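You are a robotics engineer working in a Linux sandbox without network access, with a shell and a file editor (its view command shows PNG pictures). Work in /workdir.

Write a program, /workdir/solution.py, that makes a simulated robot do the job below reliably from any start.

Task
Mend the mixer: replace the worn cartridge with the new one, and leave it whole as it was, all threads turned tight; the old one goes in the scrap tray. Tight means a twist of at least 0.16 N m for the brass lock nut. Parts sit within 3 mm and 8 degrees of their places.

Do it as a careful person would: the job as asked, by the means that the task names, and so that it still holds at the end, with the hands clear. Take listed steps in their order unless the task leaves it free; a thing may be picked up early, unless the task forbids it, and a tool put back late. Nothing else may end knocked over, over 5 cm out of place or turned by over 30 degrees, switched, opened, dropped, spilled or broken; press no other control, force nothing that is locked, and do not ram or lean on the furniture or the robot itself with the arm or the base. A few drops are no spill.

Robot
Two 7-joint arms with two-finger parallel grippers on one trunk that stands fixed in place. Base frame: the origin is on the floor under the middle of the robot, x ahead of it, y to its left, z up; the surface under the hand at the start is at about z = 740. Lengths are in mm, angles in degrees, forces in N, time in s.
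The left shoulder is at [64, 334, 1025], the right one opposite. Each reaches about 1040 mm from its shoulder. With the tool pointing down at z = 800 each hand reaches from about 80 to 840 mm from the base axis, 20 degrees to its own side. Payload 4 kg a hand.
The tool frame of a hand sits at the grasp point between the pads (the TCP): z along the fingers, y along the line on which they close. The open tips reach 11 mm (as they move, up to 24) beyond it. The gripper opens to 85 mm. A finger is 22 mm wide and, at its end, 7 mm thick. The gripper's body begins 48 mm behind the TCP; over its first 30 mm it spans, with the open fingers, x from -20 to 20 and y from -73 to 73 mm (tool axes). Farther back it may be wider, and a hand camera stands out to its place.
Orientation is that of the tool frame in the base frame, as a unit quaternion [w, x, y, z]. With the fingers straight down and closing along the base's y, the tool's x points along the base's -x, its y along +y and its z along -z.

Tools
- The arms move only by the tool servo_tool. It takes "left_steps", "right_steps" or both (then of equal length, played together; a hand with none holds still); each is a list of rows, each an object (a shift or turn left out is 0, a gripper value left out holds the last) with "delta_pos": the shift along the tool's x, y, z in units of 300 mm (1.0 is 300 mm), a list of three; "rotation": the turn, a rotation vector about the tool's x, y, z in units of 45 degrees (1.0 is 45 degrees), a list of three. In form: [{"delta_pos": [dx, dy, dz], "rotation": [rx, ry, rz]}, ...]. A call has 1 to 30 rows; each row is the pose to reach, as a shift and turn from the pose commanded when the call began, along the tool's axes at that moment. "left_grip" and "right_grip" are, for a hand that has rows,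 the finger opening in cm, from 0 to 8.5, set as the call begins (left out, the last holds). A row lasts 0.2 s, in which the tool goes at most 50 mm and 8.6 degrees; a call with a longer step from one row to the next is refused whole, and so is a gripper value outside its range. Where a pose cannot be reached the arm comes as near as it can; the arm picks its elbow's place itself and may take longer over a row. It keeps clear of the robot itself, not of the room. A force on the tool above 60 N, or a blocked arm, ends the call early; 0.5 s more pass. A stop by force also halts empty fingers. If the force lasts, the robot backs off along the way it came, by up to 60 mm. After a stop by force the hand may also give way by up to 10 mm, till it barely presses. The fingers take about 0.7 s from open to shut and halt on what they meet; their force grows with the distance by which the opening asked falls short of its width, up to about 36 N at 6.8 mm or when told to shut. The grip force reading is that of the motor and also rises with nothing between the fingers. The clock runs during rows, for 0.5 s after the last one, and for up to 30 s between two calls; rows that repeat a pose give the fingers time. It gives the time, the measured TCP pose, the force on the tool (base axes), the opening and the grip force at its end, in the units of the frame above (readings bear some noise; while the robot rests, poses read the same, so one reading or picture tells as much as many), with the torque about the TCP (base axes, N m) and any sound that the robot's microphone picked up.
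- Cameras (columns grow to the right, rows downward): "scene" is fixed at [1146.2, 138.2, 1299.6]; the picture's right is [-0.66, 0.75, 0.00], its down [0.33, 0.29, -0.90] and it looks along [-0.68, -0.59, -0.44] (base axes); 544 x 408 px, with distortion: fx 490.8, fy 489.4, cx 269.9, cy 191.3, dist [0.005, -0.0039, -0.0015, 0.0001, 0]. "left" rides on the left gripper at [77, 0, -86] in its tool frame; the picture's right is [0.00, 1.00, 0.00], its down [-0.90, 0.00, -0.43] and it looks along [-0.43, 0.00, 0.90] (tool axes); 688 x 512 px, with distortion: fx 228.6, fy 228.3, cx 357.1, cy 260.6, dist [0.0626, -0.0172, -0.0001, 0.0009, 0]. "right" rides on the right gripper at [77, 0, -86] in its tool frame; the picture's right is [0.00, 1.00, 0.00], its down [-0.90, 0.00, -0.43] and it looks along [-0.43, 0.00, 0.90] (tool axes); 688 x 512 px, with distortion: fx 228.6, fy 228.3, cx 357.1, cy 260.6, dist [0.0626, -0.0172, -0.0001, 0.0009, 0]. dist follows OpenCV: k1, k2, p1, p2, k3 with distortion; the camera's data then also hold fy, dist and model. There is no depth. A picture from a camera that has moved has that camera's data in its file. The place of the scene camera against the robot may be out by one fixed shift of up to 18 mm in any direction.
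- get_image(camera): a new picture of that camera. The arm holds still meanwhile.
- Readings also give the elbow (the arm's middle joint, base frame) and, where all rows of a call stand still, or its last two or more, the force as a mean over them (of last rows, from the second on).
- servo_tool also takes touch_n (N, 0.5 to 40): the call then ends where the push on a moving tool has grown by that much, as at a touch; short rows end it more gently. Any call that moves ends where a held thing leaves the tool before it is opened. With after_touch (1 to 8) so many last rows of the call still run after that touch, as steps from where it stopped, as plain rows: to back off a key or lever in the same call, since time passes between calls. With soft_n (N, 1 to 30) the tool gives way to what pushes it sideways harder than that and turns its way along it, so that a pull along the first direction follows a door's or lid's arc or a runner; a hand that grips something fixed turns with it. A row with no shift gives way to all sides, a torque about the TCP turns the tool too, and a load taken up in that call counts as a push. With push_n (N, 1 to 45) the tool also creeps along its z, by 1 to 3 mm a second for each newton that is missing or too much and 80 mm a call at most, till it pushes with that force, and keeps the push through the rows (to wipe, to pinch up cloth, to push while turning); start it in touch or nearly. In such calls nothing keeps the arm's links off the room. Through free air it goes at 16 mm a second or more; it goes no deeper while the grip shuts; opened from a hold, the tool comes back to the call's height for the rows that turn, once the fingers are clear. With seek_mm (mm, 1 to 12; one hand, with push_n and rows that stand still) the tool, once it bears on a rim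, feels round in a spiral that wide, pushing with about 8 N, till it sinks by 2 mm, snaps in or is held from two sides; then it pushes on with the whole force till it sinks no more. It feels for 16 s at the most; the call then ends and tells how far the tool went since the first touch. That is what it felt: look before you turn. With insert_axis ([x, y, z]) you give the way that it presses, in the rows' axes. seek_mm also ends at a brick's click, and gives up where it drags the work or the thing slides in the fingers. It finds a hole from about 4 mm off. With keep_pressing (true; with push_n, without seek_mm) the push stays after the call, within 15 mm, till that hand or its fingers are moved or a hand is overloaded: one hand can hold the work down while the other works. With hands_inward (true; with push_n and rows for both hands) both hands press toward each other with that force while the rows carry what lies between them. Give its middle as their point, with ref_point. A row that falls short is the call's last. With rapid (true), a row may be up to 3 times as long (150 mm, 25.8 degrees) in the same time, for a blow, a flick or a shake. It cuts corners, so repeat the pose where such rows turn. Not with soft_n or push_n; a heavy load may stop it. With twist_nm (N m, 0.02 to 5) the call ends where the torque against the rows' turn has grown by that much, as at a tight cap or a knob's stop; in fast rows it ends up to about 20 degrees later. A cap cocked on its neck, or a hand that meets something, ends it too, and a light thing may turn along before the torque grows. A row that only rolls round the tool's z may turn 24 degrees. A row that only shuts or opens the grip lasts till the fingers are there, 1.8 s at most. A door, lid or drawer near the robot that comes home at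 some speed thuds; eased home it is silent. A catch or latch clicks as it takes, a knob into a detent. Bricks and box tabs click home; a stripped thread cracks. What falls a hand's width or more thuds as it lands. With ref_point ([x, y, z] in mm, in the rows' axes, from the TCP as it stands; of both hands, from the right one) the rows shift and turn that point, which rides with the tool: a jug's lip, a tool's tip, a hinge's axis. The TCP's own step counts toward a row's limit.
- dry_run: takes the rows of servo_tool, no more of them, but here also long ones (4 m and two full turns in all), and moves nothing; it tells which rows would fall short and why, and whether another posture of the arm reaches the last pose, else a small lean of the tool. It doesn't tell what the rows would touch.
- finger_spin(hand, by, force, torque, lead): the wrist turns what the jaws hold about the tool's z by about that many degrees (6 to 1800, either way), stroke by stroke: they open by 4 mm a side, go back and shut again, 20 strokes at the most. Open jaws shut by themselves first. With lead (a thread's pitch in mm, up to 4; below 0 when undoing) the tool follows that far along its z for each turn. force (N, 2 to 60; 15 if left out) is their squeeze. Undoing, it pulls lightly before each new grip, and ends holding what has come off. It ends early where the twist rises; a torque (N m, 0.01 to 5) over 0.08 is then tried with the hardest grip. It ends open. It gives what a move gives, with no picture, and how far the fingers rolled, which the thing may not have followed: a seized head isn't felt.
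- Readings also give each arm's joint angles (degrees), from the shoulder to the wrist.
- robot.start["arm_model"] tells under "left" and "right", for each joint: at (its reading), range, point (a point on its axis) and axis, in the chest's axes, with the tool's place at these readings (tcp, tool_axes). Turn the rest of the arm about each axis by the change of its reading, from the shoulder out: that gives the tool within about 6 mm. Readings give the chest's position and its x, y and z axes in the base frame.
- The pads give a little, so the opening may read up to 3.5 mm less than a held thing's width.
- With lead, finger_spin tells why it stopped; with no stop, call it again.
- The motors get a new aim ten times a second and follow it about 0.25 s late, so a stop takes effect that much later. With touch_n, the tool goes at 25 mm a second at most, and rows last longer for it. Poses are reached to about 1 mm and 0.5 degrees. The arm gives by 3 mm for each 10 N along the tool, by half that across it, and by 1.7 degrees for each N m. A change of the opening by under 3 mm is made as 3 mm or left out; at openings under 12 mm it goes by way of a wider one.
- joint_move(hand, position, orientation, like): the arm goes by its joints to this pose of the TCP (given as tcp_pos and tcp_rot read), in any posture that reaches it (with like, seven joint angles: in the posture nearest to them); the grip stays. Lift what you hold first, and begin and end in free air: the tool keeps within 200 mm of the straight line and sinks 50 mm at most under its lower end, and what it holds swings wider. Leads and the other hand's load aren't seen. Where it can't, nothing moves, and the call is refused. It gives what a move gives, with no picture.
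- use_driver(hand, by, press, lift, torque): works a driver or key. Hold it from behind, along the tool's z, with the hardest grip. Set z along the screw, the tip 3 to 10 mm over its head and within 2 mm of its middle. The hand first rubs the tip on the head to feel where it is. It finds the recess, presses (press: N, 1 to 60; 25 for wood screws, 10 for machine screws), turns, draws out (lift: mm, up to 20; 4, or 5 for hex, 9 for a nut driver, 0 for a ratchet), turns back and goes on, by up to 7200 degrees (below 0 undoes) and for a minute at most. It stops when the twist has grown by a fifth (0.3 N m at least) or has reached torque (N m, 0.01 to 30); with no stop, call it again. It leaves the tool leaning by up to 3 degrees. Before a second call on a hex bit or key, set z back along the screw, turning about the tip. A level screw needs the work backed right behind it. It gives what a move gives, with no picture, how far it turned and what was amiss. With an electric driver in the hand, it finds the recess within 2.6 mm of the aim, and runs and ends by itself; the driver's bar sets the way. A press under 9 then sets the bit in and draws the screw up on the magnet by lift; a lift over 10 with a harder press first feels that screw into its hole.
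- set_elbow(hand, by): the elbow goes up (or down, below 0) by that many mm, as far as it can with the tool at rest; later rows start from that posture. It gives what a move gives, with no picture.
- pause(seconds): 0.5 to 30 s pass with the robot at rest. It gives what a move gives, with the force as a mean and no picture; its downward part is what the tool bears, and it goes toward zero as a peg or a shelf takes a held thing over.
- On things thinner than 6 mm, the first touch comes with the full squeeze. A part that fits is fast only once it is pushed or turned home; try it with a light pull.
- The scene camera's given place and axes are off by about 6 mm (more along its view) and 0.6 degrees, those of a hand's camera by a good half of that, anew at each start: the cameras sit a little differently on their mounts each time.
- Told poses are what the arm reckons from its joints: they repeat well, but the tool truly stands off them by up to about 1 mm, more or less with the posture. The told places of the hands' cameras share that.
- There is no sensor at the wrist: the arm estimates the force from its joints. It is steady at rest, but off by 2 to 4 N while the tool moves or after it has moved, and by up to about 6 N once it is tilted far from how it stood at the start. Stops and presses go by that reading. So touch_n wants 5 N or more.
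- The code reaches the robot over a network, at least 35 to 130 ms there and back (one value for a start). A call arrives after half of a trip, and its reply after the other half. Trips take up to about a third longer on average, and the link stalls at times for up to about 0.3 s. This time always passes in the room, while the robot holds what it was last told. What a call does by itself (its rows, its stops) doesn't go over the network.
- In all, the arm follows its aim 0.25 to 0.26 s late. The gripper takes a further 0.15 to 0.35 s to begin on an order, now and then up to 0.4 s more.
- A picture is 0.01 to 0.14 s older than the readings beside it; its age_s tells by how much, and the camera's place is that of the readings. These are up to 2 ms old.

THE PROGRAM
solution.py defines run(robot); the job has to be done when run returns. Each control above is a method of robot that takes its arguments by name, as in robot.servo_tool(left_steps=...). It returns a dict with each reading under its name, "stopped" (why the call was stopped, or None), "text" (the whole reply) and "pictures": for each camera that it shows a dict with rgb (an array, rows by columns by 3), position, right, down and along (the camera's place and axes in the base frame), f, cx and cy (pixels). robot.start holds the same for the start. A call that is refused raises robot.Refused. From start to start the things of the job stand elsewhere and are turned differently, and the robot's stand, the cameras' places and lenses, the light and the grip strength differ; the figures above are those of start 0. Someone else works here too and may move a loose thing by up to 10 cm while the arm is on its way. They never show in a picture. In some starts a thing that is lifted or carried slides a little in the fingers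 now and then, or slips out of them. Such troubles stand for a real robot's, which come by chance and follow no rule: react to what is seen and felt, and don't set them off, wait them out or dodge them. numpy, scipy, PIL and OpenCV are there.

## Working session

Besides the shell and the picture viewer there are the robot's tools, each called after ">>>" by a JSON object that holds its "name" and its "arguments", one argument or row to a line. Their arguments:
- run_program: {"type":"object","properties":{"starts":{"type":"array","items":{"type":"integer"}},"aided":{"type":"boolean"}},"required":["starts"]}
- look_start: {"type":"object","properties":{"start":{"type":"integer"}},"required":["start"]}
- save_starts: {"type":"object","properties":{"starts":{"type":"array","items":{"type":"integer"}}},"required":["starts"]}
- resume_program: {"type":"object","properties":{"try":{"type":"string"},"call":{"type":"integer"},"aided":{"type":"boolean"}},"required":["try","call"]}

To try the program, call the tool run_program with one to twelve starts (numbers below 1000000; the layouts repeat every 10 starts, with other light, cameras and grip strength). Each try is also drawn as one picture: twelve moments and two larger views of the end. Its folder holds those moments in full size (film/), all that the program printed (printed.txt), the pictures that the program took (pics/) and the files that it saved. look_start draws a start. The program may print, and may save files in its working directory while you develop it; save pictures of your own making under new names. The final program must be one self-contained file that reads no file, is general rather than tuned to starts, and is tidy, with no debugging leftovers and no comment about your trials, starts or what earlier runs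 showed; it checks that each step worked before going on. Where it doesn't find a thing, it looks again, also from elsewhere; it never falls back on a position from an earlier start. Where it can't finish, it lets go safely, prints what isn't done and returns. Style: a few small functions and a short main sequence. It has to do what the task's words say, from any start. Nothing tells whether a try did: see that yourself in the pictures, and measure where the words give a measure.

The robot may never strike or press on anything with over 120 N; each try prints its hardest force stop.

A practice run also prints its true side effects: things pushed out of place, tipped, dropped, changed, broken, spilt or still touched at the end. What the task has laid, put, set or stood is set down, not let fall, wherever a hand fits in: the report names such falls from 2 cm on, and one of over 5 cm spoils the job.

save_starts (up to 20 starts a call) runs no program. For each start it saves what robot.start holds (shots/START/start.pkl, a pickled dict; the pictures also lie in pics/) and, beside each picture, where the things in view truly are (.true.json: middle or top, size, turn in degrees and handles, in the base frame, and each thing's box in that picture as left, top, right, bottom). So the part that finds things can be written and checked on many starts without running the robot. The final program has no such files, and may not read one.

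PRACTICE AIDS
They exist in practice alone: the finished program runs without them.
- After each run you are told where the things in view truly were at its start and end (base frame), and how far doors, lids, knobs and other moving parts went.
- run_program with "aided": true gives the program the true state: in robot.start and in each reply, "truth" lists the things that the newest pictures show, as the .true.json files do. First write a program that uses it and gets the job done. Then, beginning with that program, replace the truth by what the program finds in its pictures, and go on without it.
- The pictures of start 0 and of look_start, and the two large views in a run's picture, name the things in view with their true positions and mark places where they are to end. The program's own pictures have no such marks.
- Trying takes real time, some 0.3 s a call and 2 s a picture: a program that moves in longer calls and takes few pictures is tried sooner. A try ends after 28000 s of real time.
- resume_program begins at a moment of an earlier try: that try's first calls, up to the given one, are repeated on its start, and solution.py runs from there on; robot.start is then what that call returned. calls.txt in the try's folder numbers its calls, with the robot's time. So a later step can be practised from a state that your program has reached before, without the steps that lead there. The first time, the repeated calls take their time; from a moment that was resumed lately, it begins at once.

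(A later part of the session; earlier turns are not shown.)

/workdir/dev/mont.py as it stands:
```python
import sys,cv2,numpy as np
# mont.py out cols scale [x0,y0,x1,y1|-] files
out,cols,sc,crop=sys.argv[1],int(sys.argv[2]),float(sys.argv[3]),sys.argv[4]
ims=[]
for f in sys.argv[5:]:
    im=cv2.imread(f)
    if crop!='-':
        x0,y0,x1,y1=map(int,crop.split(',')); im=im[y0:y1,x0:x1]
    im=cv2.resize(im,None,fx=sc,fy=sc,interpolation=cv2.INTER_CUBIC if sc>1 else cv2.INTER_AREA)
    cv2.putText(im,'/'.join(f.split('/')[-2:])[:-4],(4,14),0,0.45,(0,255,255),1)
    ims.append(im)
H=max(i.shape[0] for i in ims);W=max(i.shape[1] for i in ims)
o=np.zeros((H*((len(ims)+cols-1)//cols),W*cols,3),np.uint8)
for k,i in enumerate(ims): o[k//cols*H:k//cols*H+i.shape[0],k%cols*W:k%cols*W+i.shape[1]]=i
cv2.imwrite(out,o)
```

```bash
cd /workdir; cut -c1-230 runs/018_start3/printed.txt | sed -n 1,150p
```

```text
        TRUE new cartridge [576.0, -145.0, 796.0] yaw 130.0 tilt 0 [751.0, 842.0]
        TRUE tap lever [571.0, 68.0, 913.0] yaw -90.0 tilt 3 [897.0, 928.0]
        TRUE chrome shroud [571.0, 30.0, 877.0] yaw -90.0 tilt 0 [853.0, 901.0]
        TRUE mixer tap body [571.0, 67.0, 809.0] yaw -90.0 tilt 0 [751.0, 867.0]
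        TRUE blue work board [526.0, 60.0, 745.0] yaw -90.0 tilt 0 [740.0, 751.0]
        TRUE scrap tray [546.0, -270.0, 763.0] yaw -90.0 tilt 0 [751.0, 776.0]
=== [0] prepare tap
[2.7] rest<survey l [ 339.7  456.1 1110.1] yaw 99.8 F [-2.1  0.7  0.9] open 85.2 J [-26  -1  -1  96   0  85 105]   
[5.6] rest<survey r [ 337.9 -455.4 1110.4] yaw -100.1 F [-0.7  1.4  1.1] open 85.2 J [-33  -1  -8  96   0  85 105]   
      . search tap r650 [582.3  47.7 751.   90.    0. ] 0.81  (1.4s)
      . search tap r650 [567.   24.7 751.   93.    0. ] 0.82  (1.1s)
      . search tap r650 [567.   32.3 751.   90.    0. ] 0.87  (1.4s)
[13.5] travel<overlook l [ 508.4   32.2 1039.4] yaw -179.8 F [-0.4  2.1  0.1] open 85.2 J [ 28  33 -10  62   6  85 -38]   
[14.4] travel<overlook l [ 508.2   32.2 1040.4] yaw -179.8 F [-0.7  0.8  0.2] open 85.2 J [ 28  33 -10  63   6  85 -38]   
        TRUE mixer leaflet [862.0, 66.0, 873.0] yaw -75.0 tilt 0 [740.0, 1005.0]
[14.4] look v001_overlook_survey
      . search lever r100 [571.   32.3 902.   90.    0. ] 0.99 ERR [-0.   2.3  5. ] tilt 3.0 yaw 0.0 
      . search tap r8 [570.7  32.  751.   90.    0. ] 0.91  
      . blue_patch ((528.5, 57.33331298828125), (284.99993896484375, 829.9998779296875), 0.0) 
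      . search scrap tray r520 [ 550.2 -258.9  751.     0.     0. ] 0.87 ERR [ 4.2 11.1  0. ] tilt 0.0 (1.2s)
      . search new cartridge r520 [ 579.  -141.7  751.   -92.     0. ] 0.45 ERR [3.  3.3 0. ] tilt 0.0 
[20.9] rest<switch l [ 340.   455.2 1109.3] yaw 100.0 F [-1.3  0.8  3.3] open 85.2 J [-22  -1   2  96   0  85 104] {'left_grip': 8.5}  
[26.2] travel<calibrate r [570.2  33.  975.3] yaw 90.2 F [0.3 1.6 1.5] open 85.2 J [  40   48   12   46   -9   87 -121]   
[27.1] travel<calibrate r [570.8  31.8 978.7] yaw 89.8 F [-1.2  0.1  0.4] open 85.2 J [  40   48   12   46   -9   87 -121]   
[27.1] look v002_calibrate_new
      . search lever r30 [571.   30.3 902.   90.    0. ] 0.99 ERR [-0.   0.3  5. ] tilt 3.0 yaw 0.0 
      . fit lever [570.9  32.3 902.   90.1   0. ] from [571.   30.3 902.   90.    0. ] c 0.67 ERR [-0.1  2.3  5. ] tilt 3.0 yaw 0.1 
[30.1] calibrate<new r [570.7  32.  978.9] yaw 89.8 F [-1.   0.2  0.2] open 0.0 J [  40   48   12   46   -9   87 -121] {'right_grip': 0.0}  
[32.7] feel<new r [571.3  32.1 950.8] yaw 89.8 F [0.6 0.  2.6] open 0.0 J [  40   48   12   50   -9   82 -121] {'touch_n': 6.5} STOP stopped in row 10 (right hand): the force on the tool changed by as much as was asked; the comman
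      . feel -0.2 
[33.6] calibrate<new r [571.2  32.  957.6] yaw 89.8 F [0.5 0.8 1.4] open 0.0 J [  40   48   12   49   -9   83 -121]   
[34.8] calibrate<new r [571.2  32.5 957.9] yaw 105.6 F [-0.5  1.   0.2] open 85.2 J [  39   48    9   49   -7   83 -106] {'right_grip': 8.5}  
[34.8] look v003_calibrate_new
      . search lever r30 [571.   30.3 901.8  87.    0. ] 0.98 ERR [-0.   0.3  4.8] tilt 3.0 yaw -3.0 
      . fit dot [569.9  30.8 901.8  90.1   0. ] from [571.   30.3 901.8  87.    0. ] c 0.93  
[40.6] calibrate<new r [571.   32.  957.5] yaw -90.0 F [0.3 0.3 0.7] open 85.2 J [ 27  50 -23  48  18  84  46] {'right_grip': 8.5}  
[41.8] calibrate<new r [570.9  32.4 957.3] yaw -74.5 F [-0.1  0.9  1.6] open 85.2 J [ 26  51 -26  48  20  84  60] {'right_grip': 8.5}  
[41.8] look v004_calibrate_new
      . search lever r30 [573.   28.3 901.8  99.    0. ] 0.98 ERR [ 2.  -1.7  4.8] tilt 3.0 yaw 9.0 
      . fit dot [573.1  29.4 901.8  90.7   0. ] from [573.   28.3 901.8  99.    0. ] c 0.84  
[43.7] calibrate<new r [584.7 -15.7 957.7] yaw -74.2 F [-1.2  1.2  0.9] open 85.2 J [ 20  48 -27  52  20  83  65] {'right_grip': 8.5}  
[43.7] look v005_calibrate_new
      . search lever r30 [575.   26.3 901.8  87.    0. ] 0.92 ERR [ 4.  -3.7  4.8] tilt 3.0 yaw -3.0 
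      . fit dot [573.7  25.8 901.8  90.1   0. ] from [575.   26.3 901.8  87.    0. ] c 0.93  
[47.6] calibrate<new r [529.4  61.1 958.2] yaw -164.6 F [0.9 1.3 0.6] open 85.2 J [ 36  46  -8  54   6  80 -28] {'right_grip': 8.5}  
[47.6] look v006_calibrate_new
      . search lever r30 [569.   30.3 901.8  78.    0. ] 0.95 ERR [-2.   0.3  4.8] tilt 3.0 yaw -12.0 
      . fit dot [567.8  31.3 901.8  88.5   0. ] from [569.   30.3 901.8  78.    0. ] c 0.85  
[51.5] calibrate<new r [584.1 -15.9 957.6] yaw 105.6 F [0.3 1.5 0.7] open 85.2 J [  36   46   12   54   -8   81 -101] {'right_grip': 8.5}  
[51.5] look v007_calibrate_new
      . search lever r30 [571.   26.3 901.8  84.    0. ] 0.95 ERR [-0.  -3.7  4.8] tilt 3.0 yaw -6.0 
      . fit dot [571.1  27.6 901.8  88.3   0. ] from [571.   26.3 901.8  84.    0. ] c 0.97  
      . calibrate mount [ -11.  -22. -117.   -2.    0.   -2.]/10 tap [571.5  30.  750.8  90.    0. ] floor 750.8 (4.8s)
[53.2] rise<travel r [585.  -16.1 977.7] yaw 105.6 F [-0.2  1.3  0.9] open 85.2 J [  36   45   12   51   -8   84 -101]   
[54.4] travel<view_tap r [571.3  30.  977.4] yaw 89.8 F [-0.9  1.7  0.7] open 85.2 J [  40   48   15   46  -11   87 -120]   
[54.4] look v008_view_tap_prepare
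      . search tap r150 [574.9  33.3 750.8  90.    0. ] 0.85  (1.2s)
      . fit tap [573.5  27.1 750.8  90.2   0. ] from [571.5  30.  750.8  90.    0. ] c 0.39  
      . fit tap [573.5  27.2 750.8  90.2   0. ] from [574.9  33.3 750.8  90.    0. ] c 0.39  
[57.0] travel<view_tap r [572.8  27.2 978. ] yaw 90.0 F [-0.5  1.5  0.6] open 85.2 J [  40   48   15   46  -11   87 -119]   
[57.0] look v009_view_tap_prepare
      . search tap r150 [576.8  30.5 750.8  90.    0. ] 0.86  (1.0s)
      . fit tap [573.6  27.  750.8  90.2   0. ] from [573.5  27.1 750.8  90.2   0. ] c 0.38  
      . fit tap [573.6  27.1 750.8  90.2   0. ] from [576.8  30.5 750.8  90.    0. ] c 0.38  
      . search lever r30 [571.6  29.  901.8  87.    0. ] 1.00 ERR [ 0.6 -1.   4.8] tilt 3.0 yaw -3.0 
      . fit lever [571.7  29.4 901.8  89.7   0. ] from [571.6  29.  901.8  87.    0. ] c 0.73 ERR [ 0.7 -0.6  4.8] tilt 3.0 yaw -0.3 
      . true_up tap [571.7  29.4 750.8  90.2   0. ] offset [2.4 1.9] 
=== [57] take_off lever
[60.6] travel<view_tap r [572.   29.3 977.8] yaw 90.5 F [-1.3  0.8  0.8] open 62.3 J [  40   48   15   46  -11   87 -119] {'right_grip': 6.2}  
[60.6] look v010_view_tap_lift_off
      . search tap r150 [575.   32.8 750.8  90.    0. ] 0.86  (1.2s)
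      . fit tap [573.6  27.2 750.8  90.1   0. ] from [573.6  27.  750.8  90.2   0. ] c 0.40  
      . fit tap [573.6  27.2 750.8  90.1   0. ] from [575.   32.8 750.8  90.    0. ] c 0.39  
      . search lever r4 [571.7  29.6 901.8  90.    0. ] 1.00 ERR [ 0.7 -0.4  4.8] tilt 3.0 yaw 0.0 
      . on_tap lever True 1.00 
      . search lever r30 [571.7  29.6 901.8  90.    0. ] 1.00 ERR [ 0.7 -0.4  4.8] tilt 3.0 yaw 0.0 
      . fit lever [571.7  29.5 901.8  89.6   0. ] from [571.7  29.6 901.8  90.    0. ] c 0.73 ERR [ 0.7 -0.5  4.8] tilt 3.0 yaw -0.4 
[64.2] lift_off<take r [572.1  29.7 957.6] yaw 90.5 F [-0.5  0.8  1. ] open 62.3 J [  40   48   15   49  -11   84 -119]   
[66.1] lift_off<take r [572.2  29.8 927.6] yaw 90.5 F [0.4 1.2 1. ] open 62.3 J [  41   49   14   53  -11   79 -118] {'touch_n': 10}  
[68.0] grasp<lift_off r [572.3  29.3 927.6] yaw 90.5 F [0.  1.1 1.3] open 41.9 J [  41   49   14   53  -11   79 -118] {'right_grip': 0.0}  
[70.0] lift_off<take r [572.   29.3 978.1] yaw 90.5 F [-0.4  1.2 -0.7] open 41.9 J [  40   48   15   46  -11   87 -119]   
      . free_spot lever [441.7  29.6 750.8  90.1   0. ] 
[71.8] travel<set_down r [441.6  29.4 977.7] yaw 90.6 F [0.5 0.7 2.2] open 41.9 J [  52   32   15   76   -8   73 -126]   
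[73.5] travel<set_down r [442.4  30.3 806.8] yaw 91.1 F [ 0.8  0.2 -0.4] open 41.9 J [  51   44   13   88  -12   49 -122]   
[76.1] feel<new r [442.1  29.4 776.9] yaw 91.1 F [ 0.1 -0.3  0.5] open 41.9 J [  50   47   11   90  -12   45 -123] {'touch_n': 6.5} STOP stopped in row 10 (right hand): the force on the tool changed by as much as was asked; the co
      . feel 0.1 
[77.7] release<set_down r [442.1  30.3 777.7] yaw 91.1 F [0.1 0.4 0.9] open 62.0 J [  50   47   11   89  -12   45 -123] {'right_grip': 6.2}  
[78.8] set_down<park r [442.5  30.  821.3] yaw 91.1 F [-1.1  0.7 -0.4] open 62.0 J [  50   43   12   88  -11   50 -123]   
[79.8] travel<hover r [441.2  29.7 821.4] yaw 90.2 F [-0.8  0.4  1.5] open 65.1 J [  51   43   12   88  -11   50 -124] {'right_grip': 6.4}  
        TRUE tap lever [441.0, 69.0, 763.0] yaw -89.0 tilt 0 [751.0, 776.0]
[79.8] look v011_locate_park
      . search lever r150 [441.7  29.6 750.8  87.    0. ] 0.99 ERR [ 0.  -1.4 -0.2] tilt 0.0 yaw -4.0 
      . fit lever [442.4  29.8 750.8  91.1   0. ] from [441.7  29.6 750.8  87.    0. ] c 0.92 ERR [ 0.8 -1.2 -0.2] tilt 0.0 yaw 0.1 
=== [80] take_off shroud
[82.8] rise<travel r [441.3  29.9 978.9] yaw 90.2 F [1.1 0.9 1.3] open 65.1 J [  52   32   15   75   -8   73 -127]   
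[84.4] travel<view_tap r [571.8  28.5 977.7] yaw 90.2 F [-0.7  0.2  0.2] open 73.2 J [  40   48   15   46  -11   87 -119] {'right_grip': 7.3}  
        TRUE brass lock nut [571.0, 30.0, 875.0] yaw -90.0 tilt 0 [854.0, 896.0]
        TRUE worn cartridge [571.0, 30.0, 872.0] yaw -90.0 tilt 0 [827.0, 918.0]
[84.4] look v012_view_tap_lift_off
      . search tap r150 [575.   32.9 750.8  90.    0. ] 0.87  (1.2s)
      . fit tap [573.8  27.1 750.8  90.2   0. ] from [573.6  27.2 750.8  90.1   0. ] c 0.42  
      . fit tap [573.8  27.2 750.8  90.1   0. ] from [575.   32.9 750.8  90.    0. ] c 0.42  
      . on_tap shroud True 0.95 
      . fit shroud [572.2  29.  852.8  90.2   0. ] from [571.9  29.5 852.8  90.2   0. ] c 0.71 ERR [ 1.2 -1.  -0.2] tilt 0.0 
      . true_up tap [572.2  29.  750.8  90.2   0. ] offset [1.9 1.6] 
[87.3] lift_off<take r [571.8  28.5 957.9] yaw 90.2 F [0.4 0.7 1.4] open 73.2 J [  41   48   15   49  -11   84 -119]   
[90.8] lift_off<take r [571.9  29.  892.9] yaw 90.2 F [-1.5  0.7  0. ] open 73.2 J [  41   51   15   57  -12   74 -118] {'touch_n': 10}  
[92.7] grasp<lift_off r [571.4  28.7 893.5] yaw 90.2 F [-3.4 -0.9  2.3] open 52.7 J [  41   51   15   56  -12   74 -118] {'right_grip': 0.0}  
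[95.3] lift_off<take r [572.6  28.6 977.6] yaw 90.2 F [-0.3  0.1  1.1] open 52.7 J [  40   48   15   46  -11   87 -119]   ['heard: pop']
      . free_spot shroud [442.2 -51.  750.8  90.2   0. ] 
[97.2] travel<set_down r [441.9 -51.2 977.5] yaw 75.2 F [-0.8  0.7  1.1] open 52.7 J [  49   26   20   87   -9   68 -133]   
[99.0] travel<set_down r [442.3 -50.3 820.4] yaw 75.2 F [0.4 1.3 1.4] open 52.7 J [  47   38   16  100  -14   44 -128]   
[101.7] feel<new r [442.4 -50.2 791.5] yaw 75.2 F [0.1 0.1 2. ] open 52.7 J [  46   41   16  100  -16   40 -127] {'touch_n': 6.5} STOP stopped in row 11 (right hand): the force on the tool changed by as much as was asked; the comm
      . feel 0.7 
[103.0] release<set_down r [442.4 -50.2 791.5] yaw 75.2 F [0.2 0.8 1. ] open 72.8 J [  46   41   16  100  -16   40 -127] {'right_grip': 7.3}  
[104.4] set_down<park r [442.9 -50.  844. ] yaw 75.2 F [-1.   0.3  0.6] open 72.8 J [  47   36   18   98  -14   48 -128]   
[105.8] travel<hover r [441.8 -51.  843.7] yaw 75.2 F [-0.3  0.8  1.1] open 76.0 J [  47   36   18   98  -14   48 -128] {'right_grip': 7.5}  
        TRUE chrome shroud [442.0, -49.0, 775.0] yaw -105.0 tilt 0 [751.0, 799.0]
[105.8] look v013_locate_park
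      . search shroud r150 [442.2 -49.  750.8  76.3   0. ] 0.93 ERR [ 0.2 -0.  -0.2] tilt 0.0 
      . fit shroud [442.8 -49.8 750.8  76.3   0. ] from [442.2 -49.  750.8  76.3   0. ] c 0.87 ERR [ 0.8 -0.8 -0.2] tilt 0.0 
=== [106] take_off lock nut
[107.9] rise<travel r [441.6 -51.  978. ] yaw 75.0 F [-0.2  0.3  0.3] open 76.0 J [  50   26   21   87  -10   69 -132]   
[109.7] travel<view_tap r [572.1  28.8 977.6] yaw 90.2 F [-1.5  0.3 -0.1] open 67.9 J [  41   48   16   46  -12   87 -119] {'right_grip': 6.8}  
[109.7] look v014_view_tap_lift_off
      . search tap r150 [575.5  32.3 750.8  90.    0. ] 0.80  (1.1s)
      . fit tap [573.5  27.6 750.8  90.2   0. ] from [573.8  27.1 750.8  90.2   0. ] c 0.44  
      . fit tap [573.5  27.5 750.8  90.2   0. ] from [575.5  32.3 750.8  90.    0. ] c 0.44  
      . on_tap lock nut True 0.98 
[112.3] lift_off<take r [571.9  30.  957.6] yaw 90.2 F [0.4 0.3 0.5] open 67.9 J [  41   48   16   49  -12   84 -119]   
[115.8] lift_off<take r [572.   29.6 891.6] yaw 90.2 F [0.1 0.5 0.8] open 67.9 J [  42   51   16   57  -13   74 -118] {'touch_n': 10}  
[117.0] release<restart_stroke r [572.   29.6 891.7] yaw 90.2 F [0.1 0.5 0.7] open 58.0 J [  42   51   16   57  -13   74 -118] {'right_grip': 5.8}  
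[117.8] roll<restart_stroke r [572.5  30.  892.8] yaw 67.4 F [-0.4  0.8  1.2] open 58.0 J [  48   52   32   57  -26   76 -133]   
[119.5] grasp<restart_stroke r [572.   30.1 892.2] yaw 67.4 F [-0.2  1.4  0.2] open 47.7 J [  48   52   32   57  -26   76 -133] {'right_grip': 0.0}  
[124.7] roll<unscrew r [572.   29.7 894.2] yaw 3.7 F [-0.5  2.4  0.2] open 47.7 J [ 14  64 -66  55  55  87 122]   
[125.9] release<restart_stroke r [571.9  29.7 892.9] yaw 3.4 F [1.  1.6 0.8] open 58.0 J [ 14  64 -65  55  55  87 121] {'right_grip': 5.8}  
[130.8] roll<restart_stroke r [571.8  30.4 893. ] yaw 67.6 F [0.4 1.8 1.9] open 58.0 J [  58   60   61   58  -49   85 -122]   
[132.5] grasp<restart_stroke r [571.7  29.7 894. ] yaw 67.3 F [-0.7  1.2  1.1] open 47.7 J [  58   59   61   58  -49   85 -122] {'right_grip': 0.0}  
[137.6] roll<unscrew r [571.7  29.9 895.4] yaw 3.7 F [-1.4  0.3  1. ] open 47.7 J [ 15  61 -59  55  49  84 124]   
[138.7] release<restart_stroke r [571.7  29.9 895.4] yaw 3.2 F [0.  0.6 0.9] open 58.0 J [ 15  61 -58  55  49  84 124] {'right_grip': 5.8}  
[143.8] roll<restart_stroke r [572.3  30.1 895.1] yaw 67.3 F [0.2 1.4 0.1] open 58.0 J [  58   60   63   58  -50   86 -122]   
[145.5] grasp<restart_stroke r [571.8  30.2 895.3] yaw 67.4 F [0.7 3.6 0.9] open 47.1 J [  58   60   63   58  -50   86 -122] {'right_grip': 0.0}  
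[150.6] roll<unscrew r [572.   29.6 897. ] yaw 3.7 F [-1.4  1.7  0. ] open 47.1 J [ 14  63 -64  55  54  86 122]   
[151.7] release<restart_stroke r [572.1  29.6 897.1] yaw 3.7 F [-0.3  1.3  0.5] open 57.7 J [ 14  63 -64  55  53  86 122] {'right_grip': 5.8}  
[156.9] roll<restart_stroke r [571.7  30.  896.2] yaw 67.3 F [0.7 0.5 1.4] open 57.7 J [  59   62   68   58  -55   88 -120]   
[158.8] grasp<restart_stroke r [571.5  29.7 896.8] yaw 67.4 F [1.2 0.2 1.1] open 46.8 J [  59   62   68   58  -55   88 -120] {'right_grip': 0.0}  
[163.8] roll<unscrew r [571.6  29.7 898.5] yaw 3.6 F [-0.9  0.7  0.1] open 46.8 J [ 15  60 -57  55  47  84 125]   
[164.9] release<restart_stroke r [571.7  29.7 898.7] yaw 3.6 F [-0.1  0.8  0.9] open 58.3 J [ 15  60 -57  55  47  84 125] {'right_grip': 5.8}  
[170.0] roll<restart_stroke r [572.1  29.9 898.8] yaw 67.3 F [1.3 0.7 1.9] open 58.3 J [  56   57   56   57  -44   83 -124]   
[171.8] grasp<restart_stroke r [571.6  29.9 898.6] yaw 67.4 F [0.6 1.1 1. ] open 47.1 J [  56   57   55   57  -44   83 -124] {'right_grip': 0.0}  
```

```bash
cd /workdir; cut -c1-200 runs/018_start3/printed.txt | sed -n 151,275p | sed 's/ J \[[^]]*\]//; s/STOP stopped in row \([0-9]*\).*/STOP \1/'
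```

```text
[176.9] roll<unscrew r [571.6  29.8 899.9] yaw 3.6 F [-1.3  1.4  0.4] open 46.8   
[178.7] unscrew<lift_off r [572.4  29.5 910. ] yaw 3.3 F [ 0.   0.4 -1.2] open 46.8 {'touch_n': 8}  
[180.8] lift_off<take r [571.9  29.6 978.3] yaw 3.4 F [ 0.9  1.4 -1.8] open 46.8   
      . free_spot lock nut [ 461.9 -130.6  750.8   90.2    0. ] 
[184.2] travel<set_down r [ 461.5 -130.4  977.4] yaw -89.6 F [ 0.2  0.3 -0.1] open 46.8   
[185.9] travel<set_down r [ 461.4 -130.2  818.6] yaw -89.6 F [ 0.5  0.3 -1. ] open 46.8   
[188.6] feel<new r [ 461.4 -130.   788.9] yaw -89.6 F [ 0.5 -0.2  2.8] open 46.8 {'touch_n': 6.5} STOP 10
      . feel 0.1 
[189.9] release<set_down r [ 461.3 -129.9  788.9] yaw -89.6 F [0.6 0.1 2.1] open 68.5 {'right_grip': 6.8}  
[191.1] set_down<park r [ 461.8 -130.1  837.5] yaw -89.6 F [1.1 1.1 2. ] open 68.5   
[192.6] travel<hover r [ 461.8 -130.7  837.5] yaw -89.8 F [0.7 0.9 1.2] open 71.3 {'right_grip': 7.0}  
        TRUE brass lock nut [461.0, -130.0, 772.0] yaw -145.0 tilt 0 [751.0, 793.0]
[192.6] look v015_locate_park
      . search lock nut r150 [ 463.9 -128.6  750.8  -87.9    0. ] 0.65 ERR [ 2.9  1.4 -0.2] tilt 0.0 
      . fit lock nut [ 461.7 -129.5  750.8  -87.9    0. ] from [ 463.9 -128.6  750.8  -87.9    0. ] c 1.17 ERR [ 0.7  0.5 -0.2] tilt 0.0 
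=== [193] take_off thrust ring
[194.8] rise<travel r [ 461.9 -130.   978.2] yaw -89.8 F [-0.4  1.4  1.2] open 71.3   
[199.7] travel<view_tap r [563.6  15.  977.4] yaw 105.6 F [-0.3  1.9  1.6] open 55.2 {'right_grip': 5.5}  
[200.9] travel<view_tap r [571.8  29.6 978.3] yaw 90.2 F [-0.8  1.4  1.4] open 55.2 {'right_grip': 5.5}  
        TRUE thrust ring [571.0, 30.0, 887.0] yaw -90.0 tilt 0 [883.0, 892.0]
[200.9] look v016_view_tap_lift_off
      . search tap r150 [575.2  25.1 750.8  90.    0. ] 0.89  (1.2s)
      . fit tap [573.6  27.2 750.8  90.3   0. ] from [573.5  27.6 750.8  90.2   0. ] c 0.42  
      . fit tap [573.6  27.2 750.8  90.3   0. ] from [575.2  25.1 750.8  90.    0. ] c 0.42  
      . on_tap thrust ring True 0.62 
[203.6] lift_off<take r [572.1  28.7 958. ] yaw 90.2 F [-0.3  0.   1.3] open 55.2   
[206.6] lift_off<take r [572.2  28.9 907.3] yaw 90.2 F [0.3 0.5 0.9] open 55.2 {'touch_n': 10}  
[208.2] grasp<lift_off r [572.2  28.9 907.6] yaw 90.2 F [0.4 0.4 0.9] open 34.7 {'right_grip': 0.0}  
[210.6] lift_off<take r [571.8  28.7 977.3] yaw 90.2 F [-0.4  1.5  0.7] open 34.7   
      . free_spot thrust ring [462.  179.  750.8  90.3   0. ] 
[212.8] travel<set_down r [462.1 179.5 977.1] yaw 90.2 F [0.5 1.5 1.3] open 34.7   
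[214.6] travel<set_down r [462.4 178.3 805.8] yaw 90.2 F [0.2 1.1 0.6] open 34.7   
[217.2] feel<new r [463.  179.2 775.6] yaw 90.2 F [ 0.9 -0.5  3.1] open 34.7 {'touch_n': 6.5} STOP 11
      . feel -0.2 
[218.4] release<set_down r [462.9 179.2 775.5] yaw 90.2 F [0.9 0.  2.4] open 54.9 {'right_grip': 5.5}  
[219.6] set_down<park r [463.5 179.3 805. ] yaw 90.2 F [-0.3  1.   0.1] open 54.9   
[221.0] travel<hover r [462.2 179.2 804.6] yaw 90.2 F [0.8 0.8 0.9] open 58.0 {'right_grip': 5.7}  
        TRUE thrust ring [462.0, 181.0, 755.0] yaw -90.0 tilt 0 [751.0, 760.0]
[221.0] look v017_locate_park
      . search thrust ring r150 [464.  179.  750.8  89.6   0. ] 0.99 ERR [ 2.  -2.  -0.2] tilt 0.0 
      . fit thrust ring [463.1 178.9 750.8  89.6   0. ] from [464.  179.  750.8  89.6   0. ] c 1.03 ERR [ 1.1 -2.1 -0.2] tilt 0.0 
=== [221] scrap worn cartridge
[223.5] rise<travel r [461.7 178.7 978. ] yaw 90.2 F [0.2 0.5 2. ] open 58.0   
[225.5] travel<view_tap r [572.2  29.  977.6] yaw 90.2 F [-0.6  0.7  1.3] open 54.9 {'right_grip': 5.5}  
[225.5] look v018_view_tap_lift_off
      . search tap r150 [575.4  24.7 750.8  90.    0. ] 0.87  (1.2s)
      . fit tap [574.   27.4 750.8  90.    0. ] from [573.6  27.2 750.8  90.3   0. ] c 0.43  
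      . fit tap [573.9  27.3 750.8  90.    0. ] from [575.4  24.7 750.8  90.    0. ] c 0.43  
      . on_tap worn cartridge True 0.92 
[228.2] lift_off<take r [572.9  29.6 957.5] yaw 90.2 F [-0.5  0.1  0.8] open 54.9   
[231.6] lift_off<take r [572.8  29.6 893.9] yaw 90.2 F [-0.2  0.8  1.8] open 54.9 {'touch_n': 10}  
[233.4] grasp<lift_off r [572.4  30.  894.2] yaw 90.2 F [-2.   1.9  1.9] open 34.7 {'right_grip': 0.0}  
[236.0] lift_off<take r [571.9  29.4 978.3] yaw 90.2 F [-0.3  1.1  0.8] open 34.7   
[238.6] travel<hover r [ 551.  -258.9  977.9] yaw 90.2 F [-0.8  1.1 -0.3] open 34.7   
[240.3] travel<hover r [ 550.9 -258.8  870.5] yaw 90.2 F [0.6 0.4 0.2] open 34.7   
        TRUE worn cartridge [551.0, -259.0, 849.0] yaw -90.0 tilt 0 [803.0, 894.0]
[240.3] look v019_locate_scrap
      . search scrap tray r150 [ 545.8 -273.7  750.8    3.     0. ] 0.88 ERR [-0.2 -3.7 -0.2] tilt 0.0 (1.5s)
[243.5] rise<travel r [ 550.9 -258.8  978. ] yaw 90.2 F [-0.1  1.   1.2] open 34.7   
[244.5] travel<hover r [ 546.3 -273.5  977.8] yaw 90.2 F [-0.2  0.3  0.7] open 34.7   
[246.0] travel<hover r [ 545.5 -273.6  870.5] yaw 90.2 F [-0.1  1.2  0.4] open 34.7   
        TRUE worn cartridge [545.0, -273.0, 849.0] yaw -90.0 tilt 0 [803.0, 894.0]
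[246.0] look v020_locate_scrap
      . search scrap tray r150 [ 546.6 -272.9  750.8   87.     0. ] 0.84 ERR [ 0.6 -2.9 -0.2] tilt 0.0 (1.8s)
[248.9] travel<set_down r [ 546.8 -272.6  851.9] yaw 90.2 F [-0.2 -0.1  0.3] open 34.7   
[251.5] feel<new r [ 546.5 -272.8  822.2] yaw 90.2 F [-0.1  1.1  2.5] open 34.7 {'touch_n': 6.5} STOP 10
      . feel 0.4 
[252.7] release<set_down r [ 546.5 -272.9  822.2] yaw 90.2 F [-0.1  1.1  2.3] open 54.9 {'right_grip': 5.5}  
[254.0] set_down<scrap r [ 546.8 -273.   890.5] yaw 90.2 F [-0.5  0.6  1.8] open 54.9   
[255.0] travel<hover r [ 546.7 -273.1  890.5] yaw 90.2 F [-0.5  0.5  1.9] open 57.7 {'right_grip': 5.7}  
        TRUE worn cartridge [547.0, -273.0, 800.0] yaw -90.0 tilt 0 [755.0, 846.0]
[255.0] look v021_locate_scrap
      . search worn cartridge r150 [ 546.6 -278.9  754.8   91.1    0. ] 0.97 ERR [-0.4 -5.9 -0.2] tilt 0.0 
      . fit new cartridge [ 547.3 -274.7  754.8   91.1    0. ] from [ 546.6 -278.9  754.8   91.1    0. ] c 0.64 ERR [ -28.7 -129.7    3.8] tilt 0.0 ERR [ 0.3 -1.7 -0.2] tilt 0.0 
=== [255] put_on new cartridge
[257.0] rise<travel r [ 546.9 -273.5  978.2] yaw 90.2 F [-0.2 -0.2  0.4] open 57.7   
[258.6] travel<hover r [ 579.  -141.1  977.6] yaw 90.2 F [0.3 0.5 0.7] open 57.7 {'right_grip': 5.7}  
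[260.0] travel<hover r [ 579.4 -141.6  886.4] yaw 90.2 F [-0.1 -0.2  1.2] open 57.7   
[260.0] look v022_locate_pick
      . search new cartridge r150 [ 577.  -145.7  750.8   92.9    0. ] 0.93 ERR [ 1.  -0.7 -0.2] tilt 0.0 
      . fit new cartridge [ 576.9 -146.1  750.8   92.9    0. ] from [ 577.  -145.7  750.8   92.9    0. ] c 0.68 ERR [ 0.9 -1.1 -0.2] tilt 0.0 ERR [ 29.9 126.9  -4.2] tilt 0.0 
[261.7] travel<pick r [ 577.5 -145.6  887. ] yaw 90.2 F [0.1 0.6 1. ] open 57.7   
[265.2] pick<take r [ 577.1 -146.4  817.7] yaw 90.2 F [-0.1  0.7  1.2] open 57.7 {'touch_n': 10}  
[266.9] grasp<pick r [ 577.1 -146.4  818. ] yaw 90.2 F [-0.3  0.7  1.5] open 34.7 {'right_grip': 0.0}  
[268.3] pick<take r [ 577.5 -146.4  848.2] yaw 90.2 F [-0.4  0.4 -0.8] open 34.7   
[269.8] rise<travel r [ 577.2 -146.3  977.8] yaw 90.0 F [0.6 1.2 0.5] open 34.7   
[271.8] travel<view_tap r [572.2  29.2 978.1] yaw 90.0 F [0.3 0.9 1.2] open 34.7   
        TRUE new cartridge [572.0, 31.0, 957.0] yaw 130.0 tilt 1 [911.0, 1003.0]
[271.8] look v023_view_tap_put_on
      . search tap r150 [575.7  24.9 750.8  90.    0. ] 0.87  (1.1s)
      . fit tap [573.8  27.4 750.8  90.2   0. ] from [574.   27.3 750.8  90.    0. ] c 0.39  
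      . fit tap [573.9  27.4 750.8  90.2   0. ] from [575.7  24.9 750.8  90.    0. ] c 0.39  
      . fit new cartridge [572.7  26.8 914.1  90.   -0.1] from [572.2  29.2 909.1  90.    0. ] c 0.88 ERR [ 0.7 -4.2  3.1] tilt 1.0 ERR [ 25.7 299.8 159.1] tilt 0.0 
[274.4] put_on r [572.4  31.1 977.7] yaw 90.0 F [0.2 0.1 1.1] open 34.7   
[277.8] feel<new r [572.1  30.6 932.6] yaw 90.0 F [ 0.9 -1.3  1.5] open 34.7 {'touch_n': 6.5} STOP 14
      . feel 41.8 
Trying again: the new cartridge did not go to its seat.
[279.6]  r [572.2  31.2 977.2] yaw 90.0 F [-0.9  1.6  0.1] open 34.7   
[280.5] travel<view_tap r [572.2  30.3 978.2] yaw 90.0 F [-0.8  1.   0.3] open 34.7   
[280.5] look v024_view_tap_put_on
      . search tap r150 [575.6  24.9 750.8  90.    0. ] 0.87  (1.4s)
      . fit tap [574.   27.4 750.8  90.1   0. ] from [573.8  27.4 750.8  90.2   0. ] c 0.39  
      . fit tap [574.   27.4 750.8  90.1   0. ] from [575.6  24.9 750.8  90.    0. ] c 0.39  
      . fit new cartridge [572.9  28.2 913.3  90.    0.4] from [572.2  30.3 909.2  90.    0. ] c 0.86 ERR [ 0.9 -3.8  2.3] tilt 1.0 ERR [ 25.9 301.2 158.3] tilt 0.0 
[283.6] put_on r [571.4  32.2 978.1] yaw 90.0 F [-0.8  0.1 -0.5] open 34.7   
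[286.9] feel<new r [572.   31.4 933.3] yaw 90.0 F [-0.3  0.3  1.3] open 34.7 {'touch_n': 6.5} STOP 14
      . feel 41.6 
Trying again: the new cartridge did not go to its seat.
[288.7]  r [572.1  31.6 978.3] yaw 90.0 F [-0.5  1.6 -1. ] open 34.7   
[289.6] travel<view_tap r [572.1  29.6 977.9] yaw 90.0 F [ 0.4  1.5 -1.2] open 34.7   
[289.6] look v025_view_tap_put_on
      . search tap r150 [575.7  25.  750.8  90.    0. ] 0.87  (1.3s)
      . fit tap [574.   27.4 750.8  90.1   0. ] from [574.   27.4 750.8  90.1   0. ] c 0.40  
      . fit tap [574.   27.4 750.8  90.    0. ] from [575.7  25.  750.8  90.    0. ] c 0.40  
      . fit new cartridge [572.6  27.6 913.2  90.    0.4] from [572.1  29.6 908.9  90.    0. ] c 0.86 ERR [ 0.6 -3.4  2.2] tilt 1.0 ERR [ 25.6 300.6 158.2] tilt 0.0 
[292.7] put_on r [572.   31.6 977.3] yaw 90.0 F [ 0.3  1.2 -0.3] open 34.7   
[296.0] feel<new r [572.1  30.9 932.8] yaw 90.0 F [-1.3 -0.9  1.5] open 34.7 {'touch_n': 6.5} STOP 14
      . feel 41.3 
Trying again: the new cartridge did not go to its seat.
[297.8]  r [571.8  31.7 977.6] yaw 90.0 F [-0.3  0.7  0.2] open 34.7   
[298.7] travel<view_tap r [572.   29.6 977.7] yaw 90.0 F [ 0.   0.2 -0.6] open 34.7   
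[298.7] look v026_view_tap_put_on
      . search tap r150 [575.7  25.  750.8  90.    0. ] 0.87  (1.2s)
      . fit tap [573.8  27.4 750.8  90.    0. ] from [574.   27.4 750.8  90.1   0. ] c 0.40  
      . fit tap [573.8  27.3 750.8  90.1   0. ] from [575.7  25.  750.8  90.    0. ] c 0.40  
```

```bash
cd /workdir; grep -h HELD runs/01[456]_start*/printed.txt | awk '{print}' | cut -c1-110 | head -150 | awk '{k=$0; print k}' | grep -n "" | sed -n 1,150p | column -c 200 | head -90
```

```text
bash: column: command not found
```

```bash
cd /workdir; python dev/mont.py /tmp/m.png 2 1 - runs/018_start3/v02[23]*.png runs/018_start3/v00[35]*.png
```

```text
(no output)
```

View /tmp/m.png

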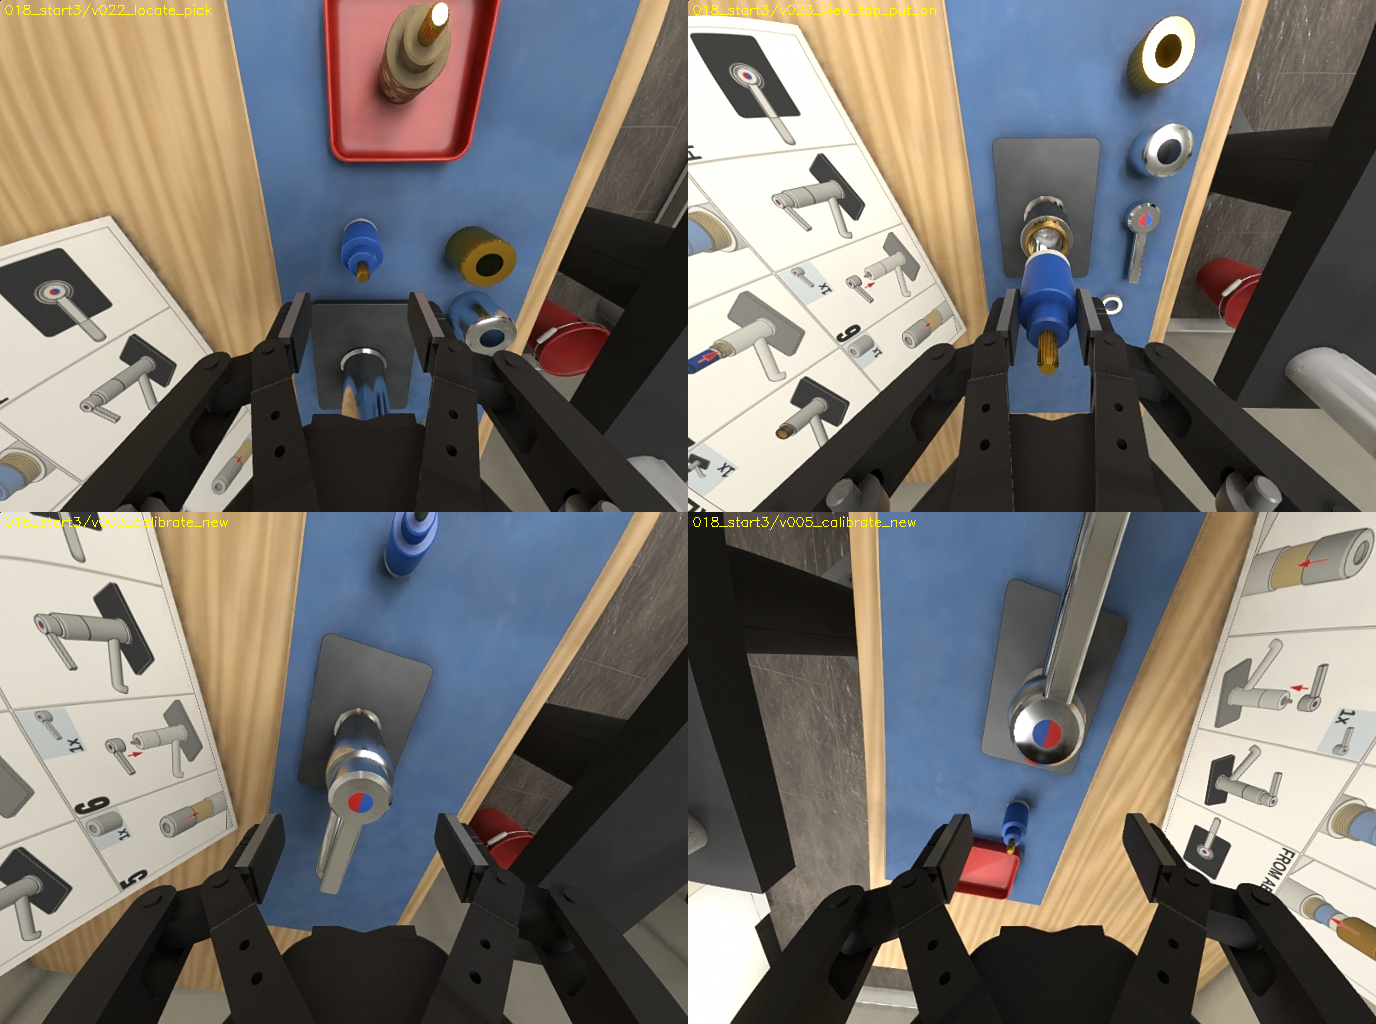

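```bash
cd /workdir; grep HELD runs/01[456]_start*/printed.txt | sed 's/runs.//; s/.printed.txt: *HELD//' | awk '{print}' | cut -c1-100 | grep -v -E "\[ *-?[01]\.[0-9]* +-?[01]\.[0-9]* +(2[3-7]|3[6-9]|4[01]|6[678])\.[0-9]* *\] tilt [01] " ; python dev/mont.py /tmp/m.png 3 1.5 200,100,520,400 runs/018_start3/v01[3457]*.png runs/018_start3/v021*.png runs/018_start3/v011*
```

```text
014_start0 tap lever lifted [-0.4  1.1 31.7] tilt 3 opening 42.1
014_start0 tap lever over_spot [ 0.   0.7 31.5] tilt 3 opening 42.1
014_start0 brass lock nut lifted [ -0.4  -0.6 100.7] tilt 0 opening 69.8
014_start8 tap lever lifted [ 0.3 -0.  30.9] tilt 3 opening 42.0
014_start8 tap lever over_spot [ 0.7 -0.3 30.9] tilt 3 opening 42.0
014_start8 brass lock nut lifted [-1.7 -0.1 99.7] tilt 0 opening 71.2
016_start12 tap lever lifted [-0.8 -1.3 31.4] tilt 3 opening 42.0
016_start12 tap lever over_spot [-0.1 -1.1 30.6] tilt 3 opening 42.0
016_start12 new cartridge picked [132.4 110.8 119.9] tilt 0 opening 34.8
016_start12 new cartridge over_tap [267.9 124.8 197.8] tilt 0 opening 34.8
016_start5 tap lever lifted [-0.3 -1.5 31.4] tilt 3 opening 42.1
016_start5 tap lever over_spot [-0.3 -0.8 30.8] tilt 3 opening 42.1
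016_start5 brass lock nut over_spot [-0.2 -1.1 43.8] tilt 0 opening 46.8
016_start5 new cartridge picked [ 0.3 -0.9 68.2] tilt 2 opening 35.1
016_start5 new cartridge over_tap [-0.4 -0.3 68.7] tilt 2 opening 35.1
016_start7 tap lever lifted [ 0.  -0.  31.7] tilt 3 opening 41.9
016_start7 tap lever over_spot [-0.4  0.5 30.9] tilt 3 opening 41.9
016_start9 tap lever lifted [-0.9 -0.6 30.6] tilt 3 opening 42.0
016_start9 tap lever over_spot [-0.9  0.2 31.4] tilt 3 opening 42.0Traceback (most recent call last):
  File "/workdir/dev/mont.py", line 8, in <module>
    x0,y0,x1,y1=map(int,crop.split(',')); im=im[y0:y1,x0:x1]
                                             ~~^^^^^^^^^^^^^
TypeError: 'NoneType' object is not subscriptable
```

View /tmp/m.png

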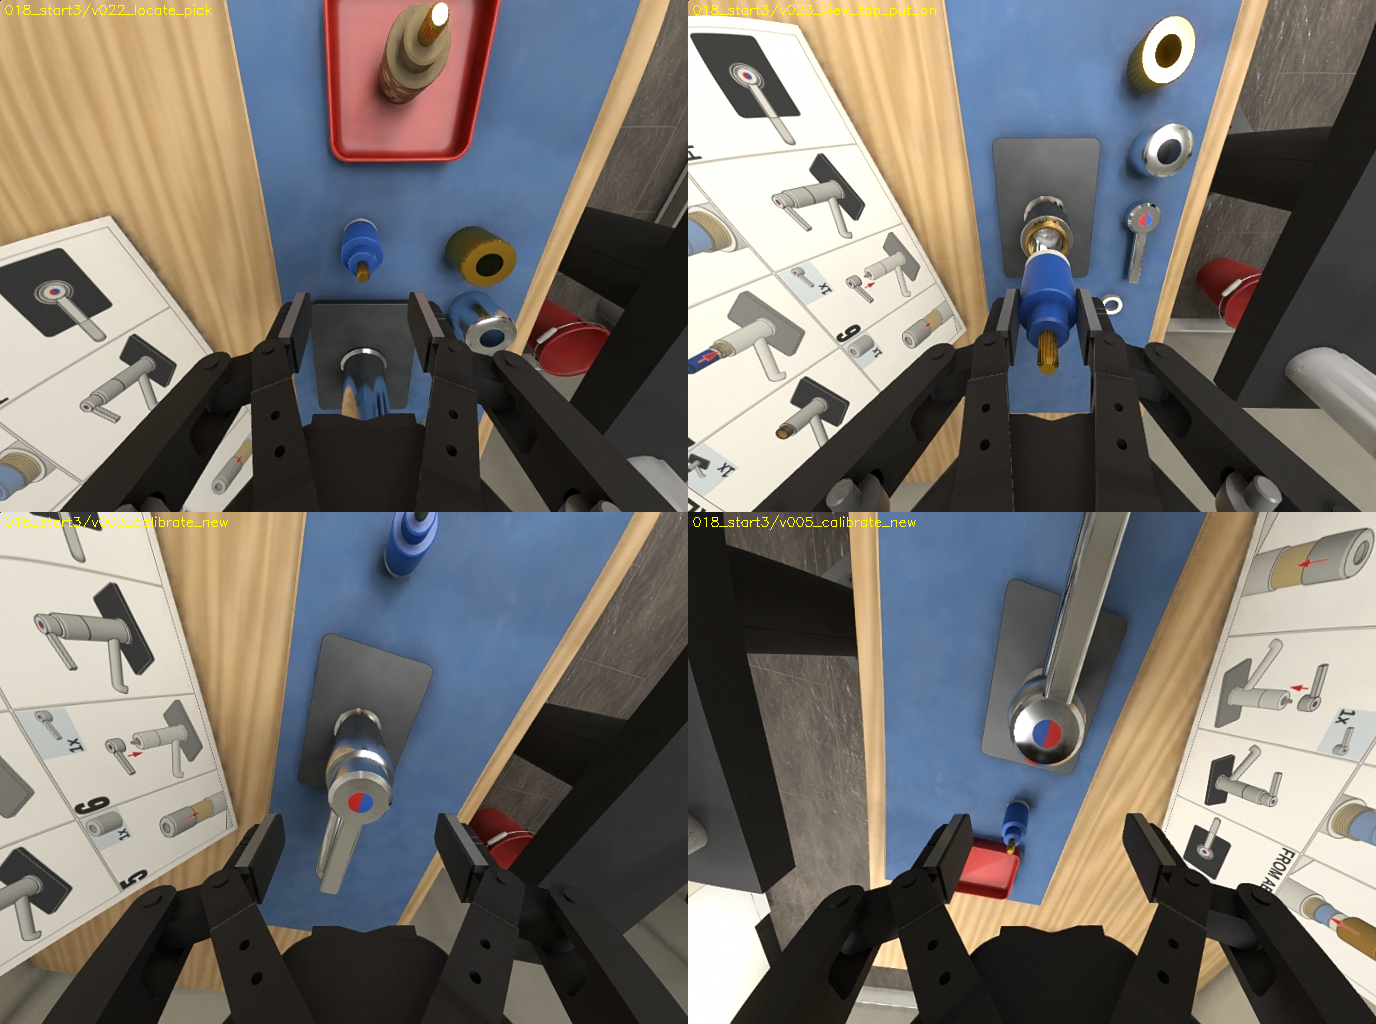

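```bash
cd /workdir; sed -n 125,150p runs/018_start3/calls.txt | cut -c1-150; python dev/mont.py /tmp/m.png 3 1.5 200,100,520,400 runs/018_start3/v01[13457]*.png runs/018_start3/v021*.png
```

```text
125 257.0 s servo_tool
126 258.6 s servo_tool
127 260.0 s servo_tool
128 260.1 s get_image
129 261.7 s servo_tool
130 265.2 s servo_tool
131 266.9 s servo_tool
132 268.3 s servo_tool
133 269.8 s servo_tool
134 271.8 s servo_tool
135 271.8 s get_image
136 274.4 s servo_tool
137 277.8 s servo_tool
138 279.6 s servo_tool
139 280.5 s servo_tool
140 280.6 s get_image
141 283.6 s servo_tool
142 286.9 s servo_tool
143 288.7 s servo_tool
144 289.6 s servo_tool
145 289.7 s get_image
146 292.7 s servo_tool
147 296.0 s servo_tool
148 297.8 s servo_tool
149 298.7 s servo_tool
150 298.8 s get_image
```

View /tmp/m.png

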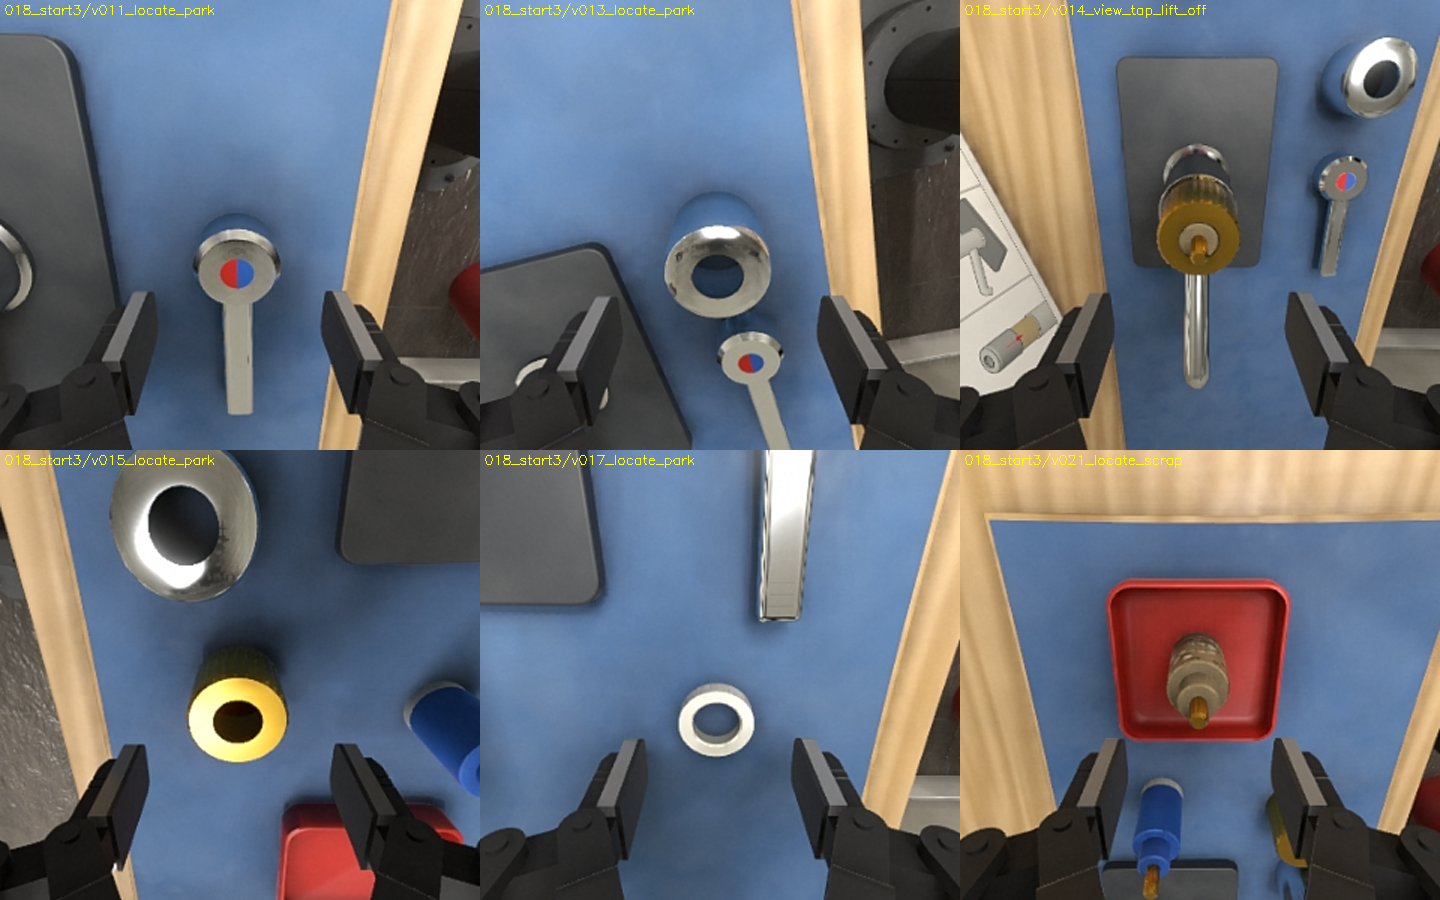

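```bash
cd /workdir; python - <<'EOF'
import cv2,numpy as np,glob
for s in range(20):
    print(s,[np.percentile(cv2.imread(f'shots/{s}/pics/000_{h}.png').reshape(-1,3),99.99,axis=0) for h in ('left','right')])
EOF
```

```text
0 [array([234., 251., 255.]), array([240., 253., 255.])]
1 [array([243., 249., 255.]), array([246., 248., 244.])]
2 [array([255., 255., 255.]), array([255., 255., 255.])]
3 [array([245., 252., 253.]), array([246., 252., 255.])]
4 [array([254., 255., 255.]), array([249., 255., 255.])]
5 [array([238., 244., 244.]), array([254., 255., 255.])]
6 [array([255., 255., 255.]), array([246., 246., 249.])]
7 [array([255., 255., 255.]), array([233., 232., 238.])]
8 [array([232., 235., 241.]), array([235., 244., 255.])]
9 [array([255., 255., 255.]), array([254., 255., 255.])]
10 [array([255., 255., 255.]), array([245., 255., 255.])]
11 [array([255., 255., 255.]), array([255., 255., 255.])]
12 [array([246., 251., 255.]), array([223., 233., 243.])]
13 [array([255., 255., 255.]), array([234., 240., 245.])]
14 [array([239., 239., 247.]), array([255., 255., 255.])]
15 [array([255., 255., 255.]), array([243., 251., 255.])]
16 [array([215., 231., 242.]), array([245., 253., 255.])]
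17 [array([205., 208., 211.]), array([255., 255., 255.])]
18 [array([241.7745, 247.    , 255.    ]), array([255., 255., 247.])]
19 [array([255., 255., 255.]), array([245., 255., 255.])]
```

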